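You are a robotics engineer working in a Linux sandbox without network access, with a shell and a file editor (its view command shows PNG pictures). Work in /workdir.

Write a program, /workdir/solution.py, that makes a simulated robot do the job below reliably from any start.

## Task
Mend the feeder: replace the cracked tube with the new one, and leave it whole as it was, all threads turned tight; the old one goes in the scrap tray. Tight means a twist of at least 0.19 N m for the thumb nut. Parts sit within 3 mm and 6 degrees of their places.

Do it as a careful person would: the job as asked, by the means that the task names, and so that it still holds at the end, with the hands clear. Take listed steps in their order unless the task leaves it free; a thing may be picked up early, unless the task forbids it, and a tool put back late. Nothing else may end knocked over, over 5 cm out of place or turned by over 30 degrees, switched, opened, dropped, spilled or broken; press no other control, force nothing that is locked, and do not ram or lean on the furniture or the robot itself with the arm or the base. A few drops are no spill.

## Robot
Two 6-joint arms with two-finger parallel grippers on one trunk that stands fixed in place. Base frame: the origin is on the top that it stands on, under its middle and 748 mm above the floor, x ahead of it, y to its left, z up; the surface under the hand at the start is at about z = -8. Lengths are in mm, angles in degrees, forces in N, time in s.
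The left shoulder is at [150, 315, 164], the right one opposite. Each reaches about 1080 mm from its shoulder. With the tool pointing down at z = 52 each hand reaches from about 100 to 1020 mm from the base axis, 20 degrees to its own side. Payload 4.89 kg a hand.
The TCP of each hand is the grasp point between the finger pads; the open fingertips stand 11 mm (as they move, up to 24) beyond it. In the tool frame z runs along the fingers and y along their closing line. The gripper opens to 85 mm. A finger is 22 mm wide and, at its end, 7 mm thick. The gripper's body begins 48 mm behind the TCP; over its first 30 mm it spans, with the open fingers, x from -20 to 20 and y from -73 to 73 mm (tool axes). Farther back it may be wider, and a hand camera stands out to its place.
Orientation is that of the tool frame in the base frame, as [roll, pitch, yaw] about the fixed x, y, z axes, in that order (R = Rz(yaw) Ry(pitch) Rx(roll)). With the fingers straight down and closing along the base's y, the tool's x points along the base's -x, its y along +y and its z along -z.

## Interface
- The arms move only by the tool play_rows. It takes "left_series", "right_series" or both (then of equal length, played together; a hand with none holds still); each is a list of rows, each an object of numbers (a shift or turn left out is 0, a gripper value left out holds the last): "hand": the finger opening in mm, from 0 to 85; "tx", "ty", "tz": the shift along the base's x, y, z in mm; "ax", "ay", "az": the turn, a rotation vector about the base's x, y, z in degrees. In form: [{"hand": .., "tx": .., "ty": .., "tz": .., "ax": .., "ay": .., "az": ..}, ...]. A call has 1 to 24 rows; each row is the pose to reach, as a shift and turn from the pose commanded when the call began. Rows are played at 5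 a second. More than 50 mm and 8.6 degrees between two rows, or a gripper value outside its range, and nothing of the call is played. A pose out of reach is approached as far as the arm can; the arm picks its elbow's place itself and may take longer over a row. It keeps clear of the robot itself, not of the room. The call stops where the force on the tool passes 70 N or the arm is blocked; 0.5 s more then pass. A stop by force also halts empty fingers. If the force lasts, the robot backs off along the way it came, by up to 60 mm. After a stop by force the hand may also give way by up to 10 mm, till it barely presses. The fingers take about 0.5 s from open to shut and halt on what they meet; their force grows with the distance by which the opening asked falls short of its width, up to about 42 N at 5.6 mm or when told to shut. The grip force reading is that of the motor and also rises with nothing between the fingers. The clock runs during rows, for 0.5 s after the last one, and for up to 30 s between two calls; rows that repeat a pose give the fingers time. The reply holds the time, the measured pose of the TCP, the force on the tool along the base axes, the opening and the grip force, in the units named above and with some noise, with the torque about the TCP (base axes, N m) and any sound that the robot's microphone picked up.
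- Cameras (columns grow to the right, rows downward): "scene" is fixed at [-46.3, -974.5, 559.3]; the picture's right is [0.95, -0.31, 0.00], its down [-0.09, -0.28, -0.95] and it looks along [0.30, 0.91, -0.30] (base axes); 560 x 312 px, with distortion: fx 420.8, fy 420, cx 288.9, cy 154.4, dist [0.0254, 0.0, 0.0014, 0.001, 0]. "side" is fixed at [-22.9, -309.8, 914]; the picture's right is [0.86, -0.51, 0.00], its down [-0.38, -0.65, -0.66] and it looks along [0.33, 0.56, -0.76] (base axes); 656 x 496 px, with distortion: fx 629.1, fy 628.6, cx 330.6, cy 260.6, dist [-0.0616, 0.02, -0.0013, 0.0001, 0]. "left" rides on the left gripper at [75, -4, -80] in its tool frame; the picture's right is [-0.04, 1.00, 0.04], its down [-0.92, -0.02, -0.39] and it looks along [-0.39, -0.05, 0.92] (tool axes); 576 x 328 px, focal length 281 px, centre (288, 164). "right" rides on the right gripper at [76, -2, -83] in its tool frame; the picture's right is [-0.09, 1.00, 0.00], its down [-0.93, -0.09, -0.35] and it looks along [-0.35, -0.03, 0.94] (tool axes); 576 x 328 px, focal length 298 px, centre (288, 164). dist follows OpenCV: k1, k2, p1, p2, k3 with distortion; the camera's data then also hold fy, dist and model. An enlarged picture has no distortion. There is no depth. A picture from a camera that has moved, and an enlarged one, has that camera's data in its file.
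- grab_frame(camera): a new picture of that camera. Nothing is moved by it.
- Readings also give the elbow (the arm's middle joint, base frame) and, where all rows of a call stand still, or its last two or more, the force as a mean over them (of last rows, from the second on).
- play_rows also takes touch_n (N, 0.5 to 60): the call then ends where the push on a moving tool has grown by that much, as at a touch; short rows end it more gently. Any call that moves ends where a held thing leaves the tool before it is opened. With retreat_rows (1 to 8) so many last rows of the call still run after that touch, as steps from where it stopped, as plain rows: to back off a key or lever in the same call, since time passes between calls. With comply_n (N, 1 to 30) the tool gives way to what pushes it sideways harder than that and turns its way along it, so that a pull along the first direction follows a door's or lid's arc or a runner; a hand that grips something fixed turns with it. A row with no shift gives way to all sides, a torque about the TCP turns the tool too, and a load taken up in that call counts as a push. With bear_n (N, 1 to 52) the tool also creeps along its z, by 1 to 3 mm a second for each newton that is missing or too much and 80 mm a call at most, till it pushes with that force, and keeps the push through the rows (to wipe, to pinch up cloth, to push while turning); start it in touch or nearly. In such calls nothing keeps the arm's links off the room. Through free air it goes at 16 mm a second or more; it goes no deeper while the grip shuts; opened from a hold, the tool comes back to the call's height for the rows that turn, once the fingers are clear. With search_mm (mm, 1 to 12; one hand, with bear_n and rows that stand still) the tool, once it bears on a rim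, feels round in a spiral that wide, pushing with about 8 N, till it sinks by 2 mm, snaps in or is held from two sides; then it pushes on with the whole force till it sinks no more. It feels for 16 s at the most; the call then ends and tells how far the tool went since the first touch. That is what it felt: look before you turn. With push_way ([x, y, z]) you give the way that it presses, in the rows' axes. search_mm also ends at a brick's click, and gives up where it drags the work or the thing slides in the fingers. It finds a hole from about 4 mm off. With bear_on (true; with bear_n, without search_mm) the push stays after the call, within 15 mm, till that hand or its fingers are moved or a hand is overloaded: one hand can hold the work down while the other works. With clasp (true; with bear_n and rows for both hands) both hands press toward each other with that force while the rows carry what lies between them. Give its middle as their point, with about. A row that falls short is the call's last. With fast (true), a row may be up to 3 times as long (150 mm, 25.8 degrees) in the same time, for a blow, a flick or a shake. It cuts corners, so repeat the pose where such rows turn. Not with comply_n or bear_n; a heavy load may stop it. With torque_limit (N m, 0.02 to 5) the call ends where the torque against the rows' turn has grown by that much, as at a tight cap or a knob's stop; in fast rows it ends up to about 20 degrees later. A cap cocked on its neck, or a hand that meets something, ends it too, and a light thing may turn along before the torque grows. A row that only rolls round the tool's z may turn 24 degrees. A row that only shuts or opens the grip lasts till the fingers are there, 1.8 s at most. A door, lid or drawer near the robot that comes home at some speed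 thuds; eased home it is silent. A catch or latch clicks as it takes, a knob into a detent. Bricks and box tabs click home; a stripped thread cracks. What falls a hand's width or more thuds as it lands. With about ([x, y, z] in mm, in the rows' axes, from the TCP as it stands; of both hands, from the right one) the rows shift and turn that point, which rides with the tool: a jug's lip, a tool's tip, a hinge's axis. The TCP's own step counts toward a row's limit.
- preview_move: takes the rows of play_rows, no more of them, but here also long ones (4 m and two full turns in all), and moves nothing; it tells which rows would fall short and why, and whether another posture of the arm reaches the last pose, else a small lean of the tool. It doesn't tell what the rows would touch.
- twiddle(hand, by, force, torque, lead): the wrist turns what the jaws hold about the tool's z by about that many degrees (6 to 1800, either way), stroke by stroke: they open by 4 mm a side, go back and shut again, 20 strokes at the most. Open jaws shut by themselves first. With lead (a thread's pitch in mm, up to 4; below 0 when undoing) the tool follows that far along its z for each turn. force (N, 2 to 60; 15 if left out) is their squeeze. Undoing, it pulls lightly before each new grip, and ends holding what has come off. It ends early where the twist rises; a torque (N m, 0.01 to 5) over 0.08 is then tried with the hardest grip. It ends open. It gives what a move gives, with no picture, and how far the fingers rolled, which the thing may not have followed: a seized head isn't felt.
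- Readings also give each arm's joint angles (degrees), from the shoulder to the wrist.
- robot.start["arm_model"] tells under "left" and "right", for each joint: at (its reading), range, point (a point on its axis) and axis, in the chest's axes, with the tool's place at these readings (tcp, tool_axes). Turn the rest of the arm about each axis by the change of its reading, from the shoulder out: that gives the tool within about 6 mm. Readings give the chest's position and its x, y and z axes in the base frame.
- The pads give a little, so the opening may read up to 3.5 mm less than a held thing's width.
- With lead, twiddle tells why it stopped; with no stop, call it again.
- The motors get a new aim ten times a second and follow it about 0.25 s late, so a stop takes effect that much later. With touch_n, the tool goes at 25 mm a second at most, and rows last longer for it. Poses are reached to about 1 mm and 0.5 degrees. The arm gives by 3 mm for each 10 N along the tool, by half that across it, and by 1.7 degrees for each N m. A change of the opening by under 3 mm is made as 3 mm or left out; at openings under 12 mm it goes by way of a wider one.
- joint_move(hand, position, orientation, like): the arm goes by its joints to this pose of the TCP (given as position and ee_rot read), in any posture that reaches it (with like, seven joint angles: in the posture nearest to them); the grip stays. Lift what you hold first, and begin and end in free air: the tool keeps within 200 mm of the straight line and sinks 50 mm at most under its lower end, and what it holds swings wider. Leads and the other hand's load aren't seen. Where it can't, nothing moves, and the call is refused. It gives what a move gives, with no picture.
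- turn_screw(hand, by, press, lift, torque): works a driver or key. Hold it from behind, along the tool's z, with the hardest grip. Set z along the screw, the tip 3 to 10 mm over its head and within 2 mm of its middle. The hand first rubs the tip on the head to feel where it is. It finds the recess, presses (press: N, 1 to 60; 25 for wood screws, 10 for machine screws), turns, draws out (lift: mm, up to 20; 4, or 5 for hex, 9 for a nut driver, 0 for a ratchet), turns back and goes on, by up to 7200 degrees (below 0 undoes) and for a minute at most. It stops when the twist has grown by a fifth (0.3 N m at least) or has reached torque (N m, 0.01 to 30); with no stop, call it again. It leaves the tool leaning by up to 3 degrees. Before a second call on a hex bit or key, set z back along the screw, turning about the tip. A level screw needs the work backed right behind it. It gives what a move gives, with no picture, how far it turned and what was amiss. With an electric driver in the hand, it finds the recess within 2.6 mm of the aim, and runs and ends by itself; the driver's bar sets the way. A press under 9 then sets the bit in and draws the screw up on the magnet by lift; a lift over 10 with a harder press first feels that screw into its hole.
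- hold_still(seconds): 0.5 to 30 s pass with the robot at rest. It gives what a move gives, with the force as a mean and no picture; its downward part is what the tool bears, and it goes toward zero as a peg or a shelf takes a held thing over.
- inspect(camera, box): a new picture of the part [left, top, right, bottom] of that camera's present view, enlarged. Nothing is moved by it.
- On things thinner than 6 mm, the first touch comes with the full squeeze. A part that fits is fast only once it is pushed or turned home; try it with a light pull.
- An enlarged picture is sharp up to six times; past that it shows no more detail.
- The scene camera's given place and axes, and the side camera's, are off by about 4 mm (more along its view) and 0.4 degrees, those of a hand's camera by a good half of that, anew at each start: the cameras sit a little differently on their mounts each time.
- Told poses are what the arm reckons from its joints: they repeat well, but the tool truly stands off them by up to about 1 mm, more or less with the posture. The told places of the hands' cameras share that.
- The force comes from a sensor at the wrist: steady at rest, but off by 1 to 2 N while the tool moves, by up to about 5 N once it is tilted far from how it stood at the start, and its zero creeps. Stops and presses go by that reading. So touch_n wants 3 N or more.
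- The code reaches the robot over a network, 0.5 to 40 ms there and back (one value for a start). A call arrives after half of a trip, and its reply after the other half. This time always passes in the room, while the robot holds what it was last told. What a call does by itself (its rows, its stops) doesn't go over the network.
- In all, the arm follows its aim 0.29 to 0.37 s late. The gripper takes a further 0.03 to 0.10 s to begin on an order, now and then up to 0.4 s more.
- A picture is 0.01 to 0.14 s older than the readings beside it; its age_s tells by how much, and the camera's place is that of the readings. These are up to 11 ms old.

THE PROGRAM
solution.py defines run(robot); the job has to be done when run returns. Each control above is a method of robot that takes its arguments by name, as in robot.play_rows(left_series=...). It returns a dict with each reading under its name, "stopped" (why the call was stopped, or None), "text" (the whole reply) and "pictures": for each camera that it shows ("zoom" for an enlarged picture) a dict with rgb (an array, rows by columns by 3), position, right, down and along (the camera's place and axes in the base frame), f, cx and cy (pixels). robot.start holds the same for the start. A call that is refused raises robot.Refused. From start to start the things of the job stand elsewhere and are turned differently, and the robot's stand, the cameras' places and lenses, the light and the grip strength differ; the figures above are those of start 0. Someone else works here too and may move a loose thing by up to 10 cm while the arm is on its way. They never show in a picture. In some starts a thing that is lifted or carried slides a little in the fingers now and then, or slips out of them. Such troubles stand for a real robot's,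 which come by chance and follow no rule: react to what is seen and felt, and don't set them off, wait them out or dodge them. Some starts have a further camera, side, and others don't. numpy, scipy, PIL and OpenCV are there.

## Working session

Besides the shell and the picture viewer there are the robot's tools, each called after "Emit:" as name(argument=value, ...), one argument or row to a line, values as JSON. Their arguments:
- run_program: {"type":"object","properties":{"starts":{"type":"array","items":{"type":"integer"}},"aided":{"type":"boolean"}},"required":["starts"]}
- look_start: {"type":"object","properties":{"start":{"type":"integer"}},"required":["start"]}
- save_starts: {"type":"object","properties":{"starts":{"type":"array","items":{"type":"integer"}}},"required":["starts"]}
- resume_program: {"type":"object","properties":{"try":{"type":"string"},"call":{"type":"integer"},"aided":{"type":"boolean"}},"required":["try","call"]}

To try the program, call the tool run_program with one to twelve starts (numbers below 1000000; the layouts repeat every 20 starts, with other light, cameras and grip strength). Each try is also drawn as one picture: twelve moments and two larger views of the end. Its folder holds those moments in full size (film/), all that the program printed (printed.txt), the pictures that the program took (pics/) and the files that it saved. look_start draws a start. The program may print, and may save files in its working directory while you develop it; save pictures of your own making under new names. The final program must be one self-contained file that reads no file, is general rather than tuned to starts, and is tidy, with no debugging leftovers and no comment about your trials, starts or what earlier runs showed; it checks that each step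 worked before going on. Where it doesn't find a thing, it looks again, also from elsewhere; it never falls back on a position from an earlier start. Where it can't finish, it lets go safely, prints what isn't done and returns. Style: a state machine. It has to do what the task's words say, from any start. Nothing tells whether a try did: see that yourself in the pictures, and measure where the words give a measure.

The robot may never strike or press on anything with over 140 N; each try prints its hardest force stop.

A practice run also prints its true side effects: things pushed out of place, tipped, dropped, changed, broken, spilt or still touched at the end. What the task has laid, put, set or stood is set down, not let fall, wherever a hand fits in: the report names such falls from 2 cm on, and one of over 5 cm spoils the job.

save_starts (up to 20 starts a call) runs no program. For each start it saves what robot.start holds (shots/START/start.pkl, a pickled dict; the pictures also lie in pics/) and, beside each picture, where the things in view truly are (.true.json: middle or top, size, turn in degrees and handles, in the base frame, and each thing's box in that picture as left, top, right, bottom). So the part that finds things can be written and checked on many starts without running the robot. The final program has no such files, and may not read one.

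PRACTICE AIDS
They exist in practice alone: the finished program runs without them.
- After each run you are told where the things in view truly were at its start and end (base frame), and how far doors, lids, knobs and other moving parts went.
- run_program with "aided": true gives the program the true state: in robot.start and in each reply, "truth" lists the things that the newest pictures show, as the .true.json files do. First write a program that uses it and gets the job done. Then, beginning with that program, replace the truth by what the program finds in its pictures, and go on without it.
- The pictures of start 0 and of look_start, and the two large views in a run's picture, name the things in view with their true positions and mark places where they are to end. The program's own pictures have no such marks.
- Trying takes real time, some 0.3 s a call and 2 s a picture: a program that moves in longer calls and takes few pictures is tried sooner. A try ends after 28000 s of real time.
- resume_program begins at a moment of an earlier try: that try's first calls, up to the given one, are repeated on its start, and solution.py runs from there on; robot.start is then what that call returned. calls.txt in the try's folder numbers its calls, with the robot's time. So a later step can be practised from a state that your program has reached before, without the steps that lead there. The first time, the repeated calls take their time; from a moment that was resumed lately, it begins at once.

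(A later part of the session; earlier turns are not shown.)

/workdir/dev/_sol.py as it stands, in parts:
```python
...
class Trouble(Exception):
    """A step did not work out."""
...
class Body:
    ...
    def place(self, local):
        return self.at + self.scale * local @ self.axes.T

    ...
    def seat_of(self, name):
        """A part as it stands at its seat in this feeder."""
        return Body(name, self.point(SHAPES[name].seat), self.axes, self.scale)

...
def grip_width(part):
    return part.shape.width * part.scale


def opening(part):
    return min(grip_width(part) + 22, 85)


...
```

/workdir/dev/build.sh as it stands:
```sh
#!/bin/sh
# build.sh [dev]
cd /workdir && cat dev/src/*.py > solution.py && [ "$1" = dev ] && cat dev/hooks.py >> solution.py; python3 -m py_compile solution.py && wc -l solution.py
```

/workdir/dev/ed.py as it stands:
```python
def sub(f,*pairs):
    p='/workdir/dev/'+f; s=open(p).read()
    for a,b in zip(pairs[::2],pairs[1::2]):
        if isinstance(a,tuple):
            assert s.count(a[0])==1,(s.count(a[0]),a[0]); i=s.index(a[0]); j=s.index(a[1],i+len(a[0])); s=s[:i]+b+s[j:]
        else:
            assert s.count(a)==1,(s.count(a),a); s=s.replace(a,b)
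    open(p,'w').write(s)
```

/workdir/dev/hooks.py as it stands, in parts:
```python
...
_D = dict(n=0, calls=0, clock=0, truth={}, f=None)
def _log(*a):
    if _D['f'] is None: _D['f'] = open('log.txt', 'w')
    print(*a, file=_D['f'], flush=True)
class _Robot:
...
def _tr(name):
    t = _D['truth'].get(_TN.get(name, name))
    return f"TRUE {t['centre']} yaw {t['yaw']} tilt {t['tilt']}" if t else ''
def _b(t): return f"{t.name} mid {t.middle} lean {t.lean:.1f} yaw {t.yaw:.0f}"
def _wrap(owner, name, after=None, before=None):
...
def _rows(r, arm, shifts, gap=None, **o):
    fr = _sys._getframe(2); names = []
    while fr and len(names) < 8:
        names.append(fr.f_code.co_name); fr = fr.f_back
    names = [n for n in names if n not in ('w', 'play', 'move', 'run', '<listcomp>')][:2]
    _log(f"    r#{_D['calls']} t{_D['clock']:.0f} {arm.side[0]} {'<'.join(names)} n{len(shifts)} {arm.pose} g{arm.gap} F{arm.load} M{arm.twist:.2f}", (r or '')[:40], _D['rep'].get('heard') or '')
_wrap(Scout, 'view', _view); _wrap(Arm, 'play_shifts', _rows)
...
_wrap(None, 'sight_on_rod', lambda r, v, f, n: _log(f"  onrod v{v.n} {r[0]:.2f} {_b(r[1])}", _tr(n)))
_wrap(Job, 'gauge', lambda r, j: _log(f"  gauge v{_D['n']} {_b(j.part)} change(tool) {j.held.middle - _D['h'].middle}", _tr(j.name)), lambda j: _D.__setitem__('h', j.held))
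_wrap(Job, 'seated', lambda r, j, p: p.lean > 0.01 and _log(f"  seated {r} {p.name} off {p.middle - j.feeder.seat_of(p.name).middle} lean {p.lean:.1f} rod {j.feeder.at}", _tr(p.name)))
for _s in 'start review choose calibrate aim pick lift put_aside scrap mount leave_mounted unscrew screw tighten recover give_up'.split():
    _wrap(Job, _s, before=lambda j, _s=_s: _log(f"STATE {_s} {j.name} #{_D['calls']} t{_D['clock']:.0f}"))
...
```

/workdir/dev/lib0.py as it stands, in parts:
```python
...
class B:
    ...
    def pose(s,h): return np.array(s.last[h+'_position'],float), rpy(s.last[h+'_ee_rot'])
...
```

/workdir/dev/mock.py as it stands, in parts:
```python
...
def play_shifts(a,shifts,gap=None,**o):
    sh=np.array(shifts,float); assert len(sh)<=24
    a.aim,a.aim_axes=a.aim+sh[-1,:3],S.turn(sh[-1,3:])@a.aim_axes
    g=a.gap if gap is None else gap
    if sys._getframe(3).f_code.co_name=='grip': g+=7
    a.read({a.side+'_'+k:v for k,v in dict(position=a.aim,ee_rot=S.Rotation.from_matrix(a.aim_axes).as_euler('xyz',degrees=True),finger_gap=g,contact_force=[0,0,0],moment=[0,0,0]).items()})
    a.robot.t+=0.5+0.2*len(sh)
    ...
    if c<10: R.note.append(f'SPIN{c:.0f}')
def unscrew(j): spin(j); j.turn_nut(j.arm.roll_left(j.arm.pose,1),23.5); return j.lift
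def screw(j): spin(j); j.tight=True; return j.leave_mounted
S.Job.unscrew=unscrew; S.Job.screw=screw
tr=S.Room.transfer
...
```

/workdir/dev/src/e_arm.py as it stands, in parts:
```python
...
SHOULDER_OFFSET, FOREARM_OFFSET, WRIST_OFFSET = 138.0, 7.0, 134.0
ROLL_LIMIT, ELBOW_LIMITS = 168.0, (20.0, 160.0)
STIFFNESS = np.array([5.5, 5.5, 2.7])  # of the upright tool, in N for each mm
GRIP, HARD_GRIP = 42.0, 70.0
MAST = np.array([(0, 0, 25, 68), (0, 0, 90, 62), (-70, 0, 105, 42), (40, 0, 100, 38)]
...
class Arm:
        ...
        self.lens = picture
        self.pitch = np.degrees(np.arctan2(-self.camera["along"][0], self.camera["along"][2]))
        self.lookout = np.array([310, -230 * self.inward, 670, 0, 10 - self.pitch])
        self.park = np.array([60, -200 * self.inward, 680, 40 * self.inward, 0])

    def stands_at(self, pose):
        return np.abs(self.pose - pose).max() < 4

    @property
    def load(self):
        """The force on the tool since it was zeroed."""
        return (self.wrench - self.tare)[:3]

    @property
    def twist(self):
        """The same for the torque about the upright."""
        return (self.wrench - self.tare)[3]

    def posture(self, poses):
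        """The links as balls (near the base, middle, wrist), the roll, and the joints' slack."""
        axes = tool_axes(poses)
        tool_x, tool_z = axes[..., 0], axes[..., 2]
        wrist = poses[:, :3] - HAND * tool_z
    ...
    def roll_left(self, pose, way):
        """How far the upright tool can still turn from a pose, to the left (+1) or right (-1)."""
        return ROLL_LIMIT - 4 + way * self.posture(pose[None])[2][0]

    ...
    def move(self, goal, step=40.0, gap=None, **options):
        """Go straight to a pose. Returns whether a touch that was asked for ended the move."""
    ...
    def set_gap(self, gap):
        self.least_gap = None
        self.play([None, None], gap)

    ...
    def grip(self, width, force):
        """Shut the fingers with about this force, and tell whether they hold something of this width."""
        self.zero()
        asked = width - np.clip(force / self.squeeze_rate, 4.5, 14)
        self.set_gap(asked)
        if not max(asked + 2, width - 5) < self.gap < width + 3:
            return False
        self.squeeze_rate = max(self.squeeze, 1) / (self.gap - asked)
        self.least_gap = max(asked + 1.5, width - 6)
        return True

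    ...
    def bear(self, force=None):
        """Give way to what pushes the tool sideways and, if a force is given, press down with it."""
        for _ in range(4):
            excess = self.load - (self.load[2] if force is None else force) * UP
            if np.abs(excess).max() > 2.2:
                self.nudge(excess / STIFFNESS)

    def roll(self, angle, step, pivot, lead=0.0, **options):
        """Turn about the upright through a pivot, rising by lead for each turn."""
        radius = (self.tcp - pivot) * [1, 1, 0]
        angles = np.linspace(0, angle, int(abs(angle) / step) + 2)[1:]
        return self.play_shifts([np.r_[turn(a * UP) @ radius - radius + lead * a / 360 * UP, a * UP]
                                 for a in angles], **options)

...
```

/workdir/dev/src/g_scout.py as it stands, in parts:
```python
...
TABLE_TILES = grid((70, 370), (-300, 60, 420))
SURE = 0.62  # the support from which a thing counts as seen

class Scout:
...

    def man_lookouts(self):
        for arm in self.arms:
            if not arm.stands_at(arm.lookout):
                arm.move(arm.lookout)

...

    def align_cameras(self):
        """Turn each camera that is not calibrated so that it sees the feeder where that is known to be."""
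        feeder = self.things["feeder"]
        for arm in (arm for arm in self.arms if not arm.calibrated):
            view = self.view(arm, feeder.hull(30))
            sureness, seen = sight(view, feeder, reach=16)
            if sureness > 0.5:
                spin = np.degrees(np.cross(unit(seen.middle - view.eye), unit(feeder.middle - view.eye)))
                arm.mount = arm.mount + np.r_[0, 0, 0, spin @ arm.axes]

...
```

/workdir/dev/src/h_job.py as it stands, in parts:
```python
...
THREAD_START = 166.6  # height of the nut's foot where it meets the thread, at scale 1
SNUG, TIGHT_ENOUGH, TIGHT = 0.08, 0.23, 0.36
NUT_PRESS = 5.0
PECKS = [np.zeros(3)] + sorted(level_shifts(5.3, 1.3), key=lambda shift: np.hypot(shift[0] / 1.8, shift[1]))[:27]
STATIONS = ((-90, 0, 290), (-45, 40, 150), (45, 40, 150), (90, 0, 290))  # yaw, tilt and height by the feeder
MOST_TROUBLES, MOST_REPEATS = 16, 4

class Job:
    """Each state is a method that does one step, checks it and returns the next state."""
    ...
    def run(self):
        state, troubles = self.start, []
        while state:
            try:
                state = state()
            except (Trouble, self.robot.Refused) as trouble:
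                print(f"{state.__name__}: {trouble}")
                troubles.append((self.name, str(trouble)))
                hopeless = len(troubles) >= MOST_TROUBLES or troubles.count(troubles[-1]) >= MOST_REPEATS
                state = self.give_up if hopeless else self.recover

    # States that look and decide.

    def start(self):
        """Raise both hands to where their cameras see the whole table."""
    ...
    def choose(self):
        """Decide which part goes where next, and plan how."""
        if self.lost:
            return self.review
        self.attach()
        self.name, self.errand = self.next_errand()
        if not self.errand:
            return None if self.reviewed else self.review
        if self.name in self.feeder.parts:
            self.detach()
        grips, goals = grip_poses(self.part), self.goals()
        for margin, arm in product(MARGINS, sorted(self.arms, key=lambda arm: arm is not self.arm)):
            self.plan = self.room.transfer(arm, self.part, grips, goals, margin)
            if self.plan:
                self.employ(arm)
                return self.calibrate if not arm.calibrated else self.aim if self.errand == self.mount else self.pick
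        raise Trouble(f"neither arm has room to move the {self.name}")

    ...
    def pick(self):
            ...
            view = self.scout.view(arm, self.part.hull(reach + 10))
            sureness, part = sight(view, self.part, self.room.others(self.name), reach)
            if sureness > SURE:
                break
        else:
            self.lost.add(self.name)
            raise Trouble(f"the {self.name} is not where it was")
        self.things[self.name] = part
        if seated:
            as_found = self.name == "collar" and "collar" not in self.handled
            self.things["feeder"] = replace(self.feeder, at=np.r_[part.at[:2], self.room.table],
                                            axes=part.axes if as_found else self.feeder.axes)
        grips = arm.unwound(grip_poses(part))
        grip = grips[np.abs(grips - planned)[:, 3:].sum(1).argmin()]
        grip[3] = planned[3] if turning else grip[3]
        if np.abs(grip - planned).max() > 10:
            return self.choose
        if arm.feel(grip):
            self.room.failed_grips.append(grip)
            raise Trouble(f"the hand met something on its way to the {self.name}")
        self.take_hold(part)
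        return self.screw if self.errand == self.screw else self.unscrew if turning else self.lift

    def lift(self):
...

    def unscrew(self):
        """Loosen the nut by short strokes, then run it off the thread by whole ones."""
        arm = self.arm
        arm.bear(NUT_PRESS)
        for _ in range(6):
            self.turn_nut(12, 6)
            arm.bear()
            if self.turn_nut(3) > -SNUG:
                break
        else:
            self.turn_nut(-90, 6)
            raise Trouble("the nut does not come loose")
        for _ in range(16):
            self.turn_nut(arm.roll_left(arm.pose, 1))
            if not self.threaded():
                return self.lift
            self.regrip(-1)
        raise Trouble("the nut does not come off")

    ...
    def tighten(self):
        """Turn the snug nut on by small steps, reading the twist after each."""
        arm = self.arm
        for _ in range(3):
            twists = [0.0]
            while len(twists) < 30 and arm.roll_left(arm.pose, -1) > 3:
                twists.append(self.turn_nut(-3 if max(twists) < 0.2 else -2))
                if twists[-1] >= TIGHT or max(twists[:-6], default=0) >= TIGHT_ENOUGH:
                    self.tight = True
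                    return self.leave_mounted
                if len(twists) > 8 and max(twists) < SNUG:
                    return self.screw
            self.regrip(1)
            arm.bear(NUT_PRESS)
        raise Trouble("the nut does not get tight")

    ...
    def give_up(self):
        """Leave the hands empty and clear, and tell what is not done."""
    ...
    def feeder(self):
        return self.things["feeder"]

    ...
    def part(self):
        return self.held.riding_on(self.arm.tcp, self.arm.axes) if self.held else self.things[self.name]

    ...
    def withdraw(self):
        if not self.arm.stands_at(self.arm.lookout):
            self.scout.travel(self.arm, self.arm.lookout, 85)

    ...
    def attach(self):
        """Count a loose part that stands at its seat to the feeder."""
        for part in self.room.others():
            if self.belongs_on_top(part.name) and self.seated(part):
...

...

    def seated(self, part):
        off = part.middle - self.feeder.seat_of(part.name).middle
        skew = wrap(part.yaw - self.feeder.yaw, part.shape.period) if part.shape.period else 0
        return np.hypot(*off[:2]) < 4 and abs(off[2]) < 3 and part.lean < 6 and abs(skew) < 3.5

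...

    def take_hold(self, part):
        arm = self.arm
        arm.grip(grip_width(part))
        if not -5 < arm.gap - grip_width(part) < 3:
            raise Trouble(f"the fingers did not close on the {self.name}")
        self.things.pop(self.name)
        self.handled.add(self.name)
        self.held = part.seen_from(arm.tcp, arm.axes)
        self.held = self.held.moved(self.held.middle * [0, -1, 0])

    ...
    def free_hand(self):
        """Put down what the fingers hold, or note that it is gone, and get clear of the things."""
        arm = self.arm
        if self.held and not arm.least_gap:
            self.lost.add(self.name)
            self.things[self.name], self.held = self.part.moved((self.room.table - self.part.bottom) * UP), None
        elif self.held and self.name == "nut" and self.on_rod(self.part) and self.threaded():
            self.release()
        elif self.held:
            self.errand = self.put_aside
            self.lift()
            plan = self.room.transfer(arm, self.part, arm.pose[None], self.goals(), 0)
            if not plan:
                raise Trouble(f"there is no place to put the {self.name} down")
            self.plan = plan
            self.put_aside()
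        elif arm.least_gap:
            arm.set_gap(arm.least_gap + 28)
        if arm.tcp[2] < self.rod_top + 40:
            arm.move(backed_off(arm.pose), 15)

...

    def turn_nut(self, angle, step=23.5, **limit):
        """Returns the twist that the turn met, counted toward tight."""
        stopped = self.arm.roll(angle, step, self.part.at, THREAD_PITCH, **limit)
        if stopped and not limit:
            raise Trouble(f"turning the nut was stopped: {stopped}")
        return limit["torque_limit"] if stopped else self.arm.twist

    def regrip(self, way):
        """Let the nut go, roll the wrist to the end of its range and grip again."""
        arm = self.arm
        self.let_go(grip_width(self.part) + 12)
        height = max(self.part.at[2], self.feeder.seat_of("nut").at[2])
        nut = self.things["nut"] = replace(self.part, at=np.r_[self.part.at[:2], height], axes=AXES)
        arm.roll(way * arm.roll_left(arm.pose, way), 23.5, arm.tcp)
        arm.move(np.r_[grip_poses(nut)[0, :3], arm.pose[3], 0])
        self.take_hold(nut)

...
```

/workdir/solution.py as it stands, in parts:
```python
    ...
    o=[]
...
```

```bash
cd /workdir/dev && python3 - <<'E'
from ed import sub
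sub('src/e_arm.py','4.5, 14)','5, 14)','max(asked + 2, width - 5)','max(asked + 1.5, width - 5)','max(asked + 1.5, width - 6)','max(asked + 1.2, width - 6)',
 'GRIP, HARD_GRIP = 42.0, 70.0','GRIP, HARD_GRIP = 42.0, 70.0  # a grip that is harder than need be can chatter')
sub('src/g_scout.py',('    def man_lookouts','    def align_cameras'),'''    def man_lookouts(self, shift=VIEW_SHIFTS[0]):
        """Bring both hands to their lookouts, or beside them; the one that makes room goes first."""
        for arm in sorted(self.arms, key=lambda arm: arm.inward * (arm.lookout + shift - arm.pose)[1]):
            if not arm.stands_at(arm.lookout + shift):
                arm.move(arm.lookout + shift)

    def seek(self, name, attempt):
        """Make an attempt at finding a thing from one viewpoint after another."""
        for shift in VIEW_SHIFTS:
            self.man_lookouts(shift)
            found = attempt()
            if found:
                break
        self.man_lookouts()
        if not found:
            raise Trouble(f"the {name} is nowhere to be seen")
        self.things[name] = found

''','SURE = 0.62','''VIEW_SHIFTS = ((0, 0, 0, 0, 0), (40, 130, -40, 0, -5), (40, -130, -40, 0, -5), (0, 0, 0, 0, 15))
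SURE = 0.62''')
sub('src/h_job.py','SNUG, TIGHT_ENOUGH, TIGHT = 0.08, 0.23, 0.36\nNUT_PRESS = 5.0','SNUG, TIGHT_ENOUGH, TIGHT = 0.08, 0.22, 0.36\nPRESS, HARD_PRESS = 5.0, 9.0  # on the nut, to keep the feeder from turning along',
'''        if seated:
            as_found = self.name == "collar" and "collar" not in self.handled
            self.things["feeder"] = replace(self.feeder, at=np.r_[part.at[:2], self.room.table],
                                            axes=part.axes if as_found else self.feeder.axes)
''','''        if seated:
            self.things["feeder"] = replace(self.feeder, at=np.r_[part.at[:2], self.room.table])
''','''        self.take_hold(part)
        return self.screw if self.errand == self.screw else self.unscrew if turning else self.lift
''','''        if turning and self.errand != self.screw:
            self.take_hold(part, HARD_GRIP)
            return self.loosen
        self.take_hold(part)
        return self.screw if turning else self.lift
''',('    def unscrew(self):','        for _ in range(16):'),'''    def loosen(self):
        """Undo the nut by short strokes until it turns freely."""
        arm, twists = self.arm, []
        while len(twists) < 3 or min(twists[-3:]) < -SNUG:
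            if len(twists) == 30:
                raise Trouble("the nut does not come loose")
            if self.slid_down_nut:
                self.regrip(-1, HARD_GRIP)
            arm.bear(HARD_PRESS)
            twists.append(self.turn_nut(6))
            if len(twists) > 12:
                arm.calibrated = False  # the feeder may have turned along
        arm.bear(0)
        return self.unscrew

    def unscrew(self):
        """Run the loose nut off the thread."""
        arm = self.arm
''','''                arm.bear(NUT_PRESS)
                twist =''','''                arm.bear(PRESS)
                twist =''',('        for _ in range(3):\n            twists = [0.0]','        raise Trouble("the nut does not get tight")'),
'''        for press, next_grip in ((PRESS, HARD_GRIP), (HARD_PRESS, GRIP), (HARD_PRESS, GRIP)):
            twists = [0.0]
            while len(twists) < 20 and arm.roll_left(arm.pose, -1) > 3 and not self.slid_down_nut:
                if arm.load[2] < press - 4:
                    arm.bear(press)
                twists.append(self.turn_nut(-3 if max(twists) < 0.2 else -2))
                lasting = np.minimum(twists[1:], twists[:-1]) >= TIGHT_ENOUGH
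                if lasting[:-5].any() or (lasting.any() and twists[-1] >= TIGHT):
                    self.tight = True
                    return self.leave_mounted
                if len(twists) > 8 and max(twists) < SNUG:
                    return self.screw
            self.regrip(1, next_grip)
''','''    @property
    def scrapped''','''    @property
    def slid_down_nut(self):
        """Whether the pads have crept so far down the nut that they are about to touch the roof."""
        return self.part.at[2] < self.feeder.seat_of("nut").at[2] - 2.5

    @property
    def scrapped''',('    def take_hold','        self.things.pop'),'''    def take_hold(self, part, force=GRIP):
        arm = self.arm
        if not arm.grip(grip_width(part), force):
            arm.set_gap(opening(part))
            raise Trouble(f"the fingers did not close on the {self.name}")
''','''        elif arm.least_gap:
            arm.set_gap(arm.least_gap + 28)
''','','def regrip(self, way):','def regrip(self, way, force=GRIP):','self.take_hold(nut)','self.take_hold(nut, force)',
'''    def turn_nut(self, angle, step=23.5, **limit):''','''    def turn_nut(self, angle, **limit):''','self.arm.roll(angle, step, self.part.at','self.arm.roll(angle, self.part.at',
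'way), 23.5, arm.tcp)','way), arm.tcp)','''    def seated(self, part):
''','''    def seated(self, part):
        """Whether a part sits at its place in the feeder."""
''')
sub('src/e_arm.py','def roll(self, angle, step, pivot','def roll(self, angle, pivot','int(abs(angle) / step)','int(abs(angle) / ROLL_STEP)','ROLL_LIMIT, ELBOW_LIMITS = 168.0, (20.0, 160.0)','ROLL_STEP, ROLL_LIMIT, ELBOW_LIMITS = 23.5, 168.0, (20.0, 160.0)')
sub('hooks.py','leave_mounted unscrew','leave_mounted loosen unscrew','g{arm.gap} F','g{arm.gap}/{arm.squeeze:.0f} F',
"_wrap(Job, 'gauge'","_wrap(Scout, 'examine', lambda r, s, g: _log(f\"  exam v{_D['n']} {r[0]:.2f} {_b(r[1])}\", _tr(g.name)))\n_wrap(Job, 'found_on_rod', lambda r, j, n: _log(f\"  found_on_rod v{_D['n']} {r} {_b(j.things[n])}\", _tr(n)))\n_wrap(Job, 'gauge'")
sub('mock.py',"finger_gap=g,","finger_gap=g,finger_force=42,","g+=7","g=sys._getframe(3).f_locals['width']",",1),23.5); return j.lift",",1)); return j.lift","S.Job.unscrew=unscrew","S.Job.loosen=unscrew")
E
python3 mock.py 0 4 8
```

```text
4 sim 343 cpu 7 l cal5 l l l l l l-cra r cal5 r r r r r r r
8 sim 308 cpu 8 l cal5 l l l l l l-cra r-cra l-cra r-cra l l l l l l l
```

```bash
cd /workdir/dev && python3 - <<'E'
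from ed import sub
sub('src/h_job.py','SNUG, TIGHT_ENOUGH, TIGHT = 0.08, 0.22, 0.36','SNUG, LOOSE, TIGHT_ENOUGH, TIGHT = 0.08, 0.13, 0.22, 0.36',
'min(twists[-3:]) < -SNUG','min(twists[-3:]) < -LOOSE','len(twists) > 8 and max(twists) < SNUG','len(twists) > 8 and max(twists) < LOOSE',
'''        self.attach()
        arm, feeder = self.arm, self.feeder
        views''','''        self.attach()
        self.withdraw()
        arm, feeder = self.arm, self.feeder
        views''',
'MOST_TROUBLES, MOST_REPEATS = 16, 4','MOST_STEPS, MOST_TROUBLES, MOST_REPEATS = 400, 16, 4',
'''        while state:
            try:''','''        for _ in range(MOST_STEPS):
            try:''','''                state = self.give_up if hopeless else self.recover
''','''                state = self.give_up if hopeless else self.recover
            if not state:
                return
        self.give_up()
''')
E
cat > drop.py <<'E'

# ---- forced low drops
_X = dict(plan={}, rng=None)
_call0 = _Robot.__getattr__
def _ga(s, k):
    f = _call0(s, k)
    if k != 'play_rows': return f
    def call(**kw):
        j = _D['job']
        if _X['rng'] is None: _X['rng'] = np.random.default_rng(int(abs(s.start['left_position'][0] * 1000 + s.start['pictures']['left']['f'] * 77)) + SEED)
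        names = set(); fr = _sys._getframe(1); rng = _X['rng']
        while fr: names.add(fr.f_code.co_name); fr = fr.f_back
        key = (j.name, j.errand and j.errand.__name__)
        if j.held and 'free_hand' not in names and {'lift', 'set_down', 'mount'} & names and 'carry_over' not in names:
            if key not in _X['plan']: _X['plan'][key] = (CHOICE(rng, *key), rng.uniform(8, 45), j.part.at[2])
            how, h, z0 = _X['plan'][key]
            side = j.arm.side; rows = kw[side + '_series']; zs = j.part.at[2] + np.array([r['tz'] for r in rows])
            hit = zs >= z0 + min(h, 30 if z0 < j.room.table + 5 or j.name == 'nut' else 99) - (12 if j.name == 'nut' else 0) if how == 'up' and 'lift' in names else zs <= j.plan.place[2] + (35 if how == 'tip' else h) if how in ('down', 'tip') and 'lift' not in names else zs < -999
            if hit.any():
                _X['plan'][key] = (None, 0, 0); g = j.arm.gap
                f(**{side + '_series': rows[:hit.argmax() + 1]})
                if how == 'tip':
                    a = j.arm.axes[:, 1] * (60 if j.arm.pose[4] > 20 else 55)
                    f(**{side + '_series': [dict(zip(('ax', 'ay', 'az'), map(float, a * i / 8))) for i in range(1, 9)]})
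                rep = dict(f(**{side + '_series': [{'hand': min(85.0, g + 20)}, {}, {}]})); rep[side + '_finger_gap'] = g - 9
                _log(f"DROP {key} {how} h{h:.0f}"); _X.setdefault('all', []).append(f"{key[0][:5]}/{key[1][0]}/{how}{h:.0f}")
                return rep
        return f(**kw)
    return call
_Robot.__getattr__ = _ga
import builtins as _bi
def print(*a, **k):
    if 'file' in k or 'slipped out' not in str(a[0]): _bi.print(*a, **k)
    if a[0] == 'end': _bi.print(*_X.get('all', ()))
MOST_TROUBLES = 24
E
./build.sh dev; cat drop.py >> ../solution.py; cat >> ../solution.py <<'E'
SEED=0
def CHOICE(rng,name,errand):
    if errand=='put_aside' and name in ('nut','short tube') : return rng.choice(['tip','tip','up'])
    return rng.choice(['up','down','no'])
_st=Job.start
def start(j):
    r=_st(j)
    for sh in VIEW_SHIFTS+VIEW_SHIFTS[:1]: j.scout.man_lookouts(sh)
    return r
Job.start=start
E
```

```text
1801 solution.py
```

Emit:
run_program(
  starts=[58,63,8,9,11,14],
  aided=true,
)

```text
start 58: the program ran to its end; ended at 182 s after 141 calls; force stops 0; side effects: none; picture: runs/020_start58/film.png
truly, at the start (base frame, mm): feeder dish middle [218.0, 151.0, 91.0], turned -101.0 degrees; new tube middle [210.0, -50.0, 26.0], turned 38.0 degrees; perch collar middle [218.0, 151.0, 81.0], turned -101.0 degrees; short tube middle [218.0, 151.0, 109.0], turned -101.0 degrees; feeder roof middle [218.0, 151.0, 153.0], turned -101.0 degrees; thumb nut middle [218.0, 151.0, 190.0], turned -101.0 degrees; cracked tube middle [218.0, 151.0, 45.0], turned -101.0 degrees; scrap tray top [284.0, 377.0, -2.0], turned -81.0 degrees; bird seed carton middle [563.0, 525.0, 58.0], turned 147.0 degrees; leaflet middle [517.0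, 161.0, 131.0], turned -87.0 degrees; scrap tray middle [284.0, 377.0, 9.0], turned -81.0 degrees
truly, at the end (base frame, mm): feeder dish middle [218.0, 152.0, 91.0], turned -100.0 degrees; new tube middle [210.0, -50.0, 26.0], turned 38.0 degrees; perch collar middle [218.0, 152.0, 81.0], turned -100.0 degrees; short tube middle [218.0, 152.0, 109.0], turned -100.0 degrees; feeder roof middle [218.0, 152.0, 153.0], turned -99.0 degrees; thumb nut middle [294.0, 86.0, 8.0], turned 105.0 degrees; cracked tube middle [218.0, 152.0, 45.0], turned -100.0 degrees; scrap tray top [284.0, 377.0, -2.0], turned -81.0 degrees
choose: neither arm has room to move the nut
choose: neither arm has room to move the nut
choose: neither arm has room to move the nut
choose: neither arm has room to move the nut
Not done: the new tube is not mounted; the nut is not mounted; the cracked tube is not in the tray; the nut has not been tightened
end 174.9 141 48
nut/p/tip17

start 63: the program ran to its end; ended at 182 s after 148 calls; force stops 0; side effects: none; picture: runs/020_start63/film.png
truly, at the start (base frame, mm): feeder dish middle [349.0, -131.0, 87.0], turned -58.0 degrees; new tube middle [390.0, -275.0, 28.0], turned 86.0 degrees; perch collar middle [349.0, -131.0, 79.0], turned -58.0 degrees; short tube middle [349.0, -131.0, 103.0], turned -58.0 degrees; feeder roof middle [349.0, -131.0, 143.0], turned -58.0 degrees; thumb nut middle [349.0, -131.0, 178.0], turned -58.0 degrees; cracked tube middle [349.0, -131.0, 46.0], turned -58.0 degrees; scrap tray top [347.0, 152.0, 4.0], turned -83.0 degrees; leaflet middle [600.0, -175.0, 139.0], turned -100.0 degrees; scrap tray middle [347.0, 152.0, 13.0], turned -83.0 degrees
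truly, at the end (base frame, mm): feeder dish middle [349.0, -132.0, 87.0], turned -57.0 degrees; new tube middle [390.0, -275.0, 28.0], turned 86.0 degrees; perch collar middle [349.0, -131.0, 79.0], turned -57.0 degrees; short tube middle [350.0, -131.0, 104.0], turned -57.0 degrees; feeder roof middle [350.0, -131.0, 143.0], turned -57.0 degrees; thumb nut middle [362.0, -41.0, 12.0], turned 96.0 degrees; cracked tube middle [349.0, -131.0, 46.0], turned -57.0 degrees; scrap tray top [347.0, 152.0, 4.0], turned -83.0 degrees
start: the right arm fell short of its goal
choose: neither arm has room to move the nut
choose: neither arm has room to move the nut
choose: neither arm has room to move the nut
choose: neither arm has room to move the nut
Not done: the new tube is not mounted; the nut is not mounted; the cracked tube is not in the tray; the nut has not been tightened
end 176.4 148 53
nut/p/tip26

start 8: the program ran to its end; ended at 363 s after 287 calls; force stops 0; side effects: none; picture: runs/020_start8/film.png
truly, at the start (base frame, mm): feeder dish middle [253.0, 155.0, 87.0], turned -124.0 degrees; new tube middle [208.0, -33.0, 25.0], turned 84.0 degrees; perch collar middle [253.0, 155.0, 78.0], turned -124.0 degrees; short tube middle [253.0, 155.0, 104.0], turned -124.0 degrees; feeder roof middle [253.0, 155.0, 145.0], turned -124.0 degrees; thumb nut middle [253.0, 155.0, 181.0], turned -124.0 degrees; cracked tube middle [253.0, 155.0, 43.0], turned -124.0 degrees; scrap tray top [346.0, 361.0, 0.0], turned -102.0 degrees; scrap tray middle [346.0, 361.0, 9.0], turned -102.0 degrees; leaflet middle [520.0, -46.0, 121.0], turned -108.0 degrees; bird seed carton middle [713.0, 507.0, 88.0], turned -146.0 degrees
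truly, at the end (base frame, mm): feeder dish middle [252.0, 154.0, 87.0], turned -103.0 degrees; new tube middle [208.0, -33.0, 25.0], turned 84.0 degrees; perch collar middle [252.0, 154.0, 78.0], turned -103.0 degrees; short tube middle [252.0, 154.0, 104.0], turned -103.0 degrees; feeder roof middle [252.0, 154.0, 145.0], turned -104.0 degrees; thumb nut middle [286.0, 25.0, 11.0], turned 66.0 degrees; cracked tube middle [252.0, 154.0, 43.0], turned -103.0 degrees; scrap tray top [346.0, 361.0, 0.0], turned -102.0 degrees
loosen: the nut does not come loose
review: the feeder is nowhere to be seen
review: the feeder is nowhere to be seen
review: the left arm fell short of its goal
review: the feeder is nowhere to be seen
review: the feeder is nowhere to be seen
Not done: the new tube is not mounted; the roof is not mounted; the nut is not mounted; the cracked tube is not in the tray; the nut has not been tightened
end 362.8 287 82
nut/p/up41 roof/p/up13

start 9: the program ran to its end; ended at 923 s after 652 calls; force stops 0; side effects: none; picture: runs/020_start9/film.png
truly, at the start (base frame, mm): feeder dish middle [272.0, -60.0, 78.0], turned -102.0 degrees; new tube middle [192.0, -200.0, 21.0], turned 110.0 degrees; perch collar middle [272.0, -60.0, 70.0], turned -102.0 degrees; short tube middle [272.0, -60.0, 94.0], turned -102.0 degrees; feeder roof middle [272.0, -60.0, 133.0], turned -102.0 degrees; thumb nut middle [272.0, -60.0, 166.0], turned -102.0 degrees; cracked tube middle [272.0, -60.0, 38.0], turned -102.0 degrees; scrap tray top [351.0, 146.0, -3.0], turned -81.0 degrees; leaflet middle [616.0, -84.0, 134.0], turned -80.0 degrees; scrap tray middle [351.0, 146.0, 8.0], turned -81.0 degrees
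truly, at the end (base frame, mm): feeder dish middle [263.0, -66.0, 78.0], turned -101.0 degrees; new tube middle [263.0, -67.0, 38.0], turned 96.0 degrees; perch collar middle [263.0, -66.0, 70.0], turned -104.0 degrees; short tube middle [263.0, -67.0, 94.0], turned -156.0 degrees; feeder roof middle [264.0, -66.0, 133.0], turned -46.0 degrees; thumb nut middle [263.0, -66.0, 166.0], turned -115.0 degrees; cracked tube middle [353.0, 144.0, 25.0], turned -101.0 degrees; scrap tray top [351.0, 146.0, -3.0], turned -81.0 degrees
end 922.9 652 174
nut/p/tip16 short/p/tip11 colla/p/up30 crack/s/up30 new t/m/down37 colla/m/down16 short/m/up26 ring/m/up9

start 11: the program ran to its end; ended at 830 s after 612 calls; force stops 0; side effects: none; picture: runs/020_start11/film.png
truly, at the start (base frame, mm): feeder dish middle [346.0, -65.0, 88.0], turned -143.0 degrees; new tube middle [246.0, -275.0, 27.0], turned -136.0 degrees; perch collar middle [346.0, -65.0, 80.0], turned -143.0 degrees; short tube middle [346.0, -65.0, 105.0], turned -143.0 degrees; feeder roof middle [346.0, -65.0, 147.0], turned -143.0 degrees; thumb nut middle [346.0, -65.0, 182.0], turned -143.0 degrees; cracked tube middle [346.0, -65.0, 45.0], turned -143.0 degrees; scrap tray top [279.0, 198.0, 2.0], turned -72.0 degrees; leaflet middle [568.0, 64.0, 137.0], turned -73.0 degrees
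truly, at the end (base frame, mm): feeder dish middle [347.0, -65.0, 88.0], turned -143.0 degrees; new tube middle [347.0, -65.0, 45.0], turned -99.0 degrees; perch collar middle [347.0, -65.0, 80.0], turned -140.0 degrees; short tube middle [347.0, -65.0, 105.0], turned -102.0 degrees; top ring middle [347.0, -65.0, 127.0], turned -144.0 degrees; feeder roof middle [417.0, -217.0, 18.0], turned -145.0 degrees; thumb nut middle [210.0, -75.0, 12.0], turned 176.0 degrees; cracked tube middle [282.0, 194.0, 31.0], turned -141.0 degrees; scrap tray top [279.0, 198.0, 2.0], turned -72.0 degrees
pick: the fingers did not close on the roof
choose: neither arm has room to move the roof
choose: neither arm has room to move the roof
choose: neither arm has room to move the roof
choose: neither arm has room to move the roof
Not done: the roof is not mounted; the nut is not mounted; the nut has not been tightened
end 825.5 612 205
nut/p/up12 roof/p/down11 ring/p/up13 short/p/tip10 colla/p/up39 crack/s/down28 colla/m/up18

start 14: the program ran to its end; ended at 1031 s after 810 calls; force stops 0; side effects: none; picture: runs/020_start14/film.png
truly, at the start (base frame, mm): feeder dish middle [319.0, 84.0, 86.0], turned -74.0 degrees; new tube middle [251.0, -93.0, 23.0], turned 100.0 degrees; perch collar middle [319.0, 84.0, 77.0], turned -74.0 degrees; short tube middle [319.0, 84.0, 103.0], turned -74.0 degrees; feeder roof middle [319.0, 84.0, 147.0], turned -74.0 degrees; thumb nut middle [319.0, 84.0, 183.0], turned -74.0 degrees; cracked tube middle [319.0, 84.0, 41.0], turned -74.0 degrees; scrap tray top [337.0, 336.0, -4.0], turned -74.0 degrees; bird seed carton middle [626.0, 619.0, 89.0], turned -98.0 degrees; leaflet middle [599.0, 157.0, 135.0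], turned -82.0 degrees
truly, at the end (base frame, mm): feeder dish middle [321.0, 80.0, 86.0], turned 117.0 degrees; new tube middle [321.0, 80.0, 41.0], turned 70.0 degrees; perch collar middle [322.0, 80.0, 77.0], turned -64.0 degrees; short tube middle [321.0, 80.0, 103.0], turned 173.0 degrees; feeder roof middle [322.0, 80.0, 146.0], turned 117.0 degrees; thumb nut middle [321.0, 80.0, 183.0], turned 113.0 degrees; cracked tube middle [337.0, 335.0, 27.0], turned 55.0 degrees; scrap tray top [337.0, 336.0, -4.0], turned -74.0 degrees
start: the right arm fell short of its goal
loosen: the nut does not come loose
loosen: the nut does not come loose
end 1031.1 810 231
nut/p/up37 ring/p/down39 short/p/tip12 colla/p/down17 crack/s/up31 new t/m/up41 colla/m/up24 ring/m/down20 nut/m/down33
```

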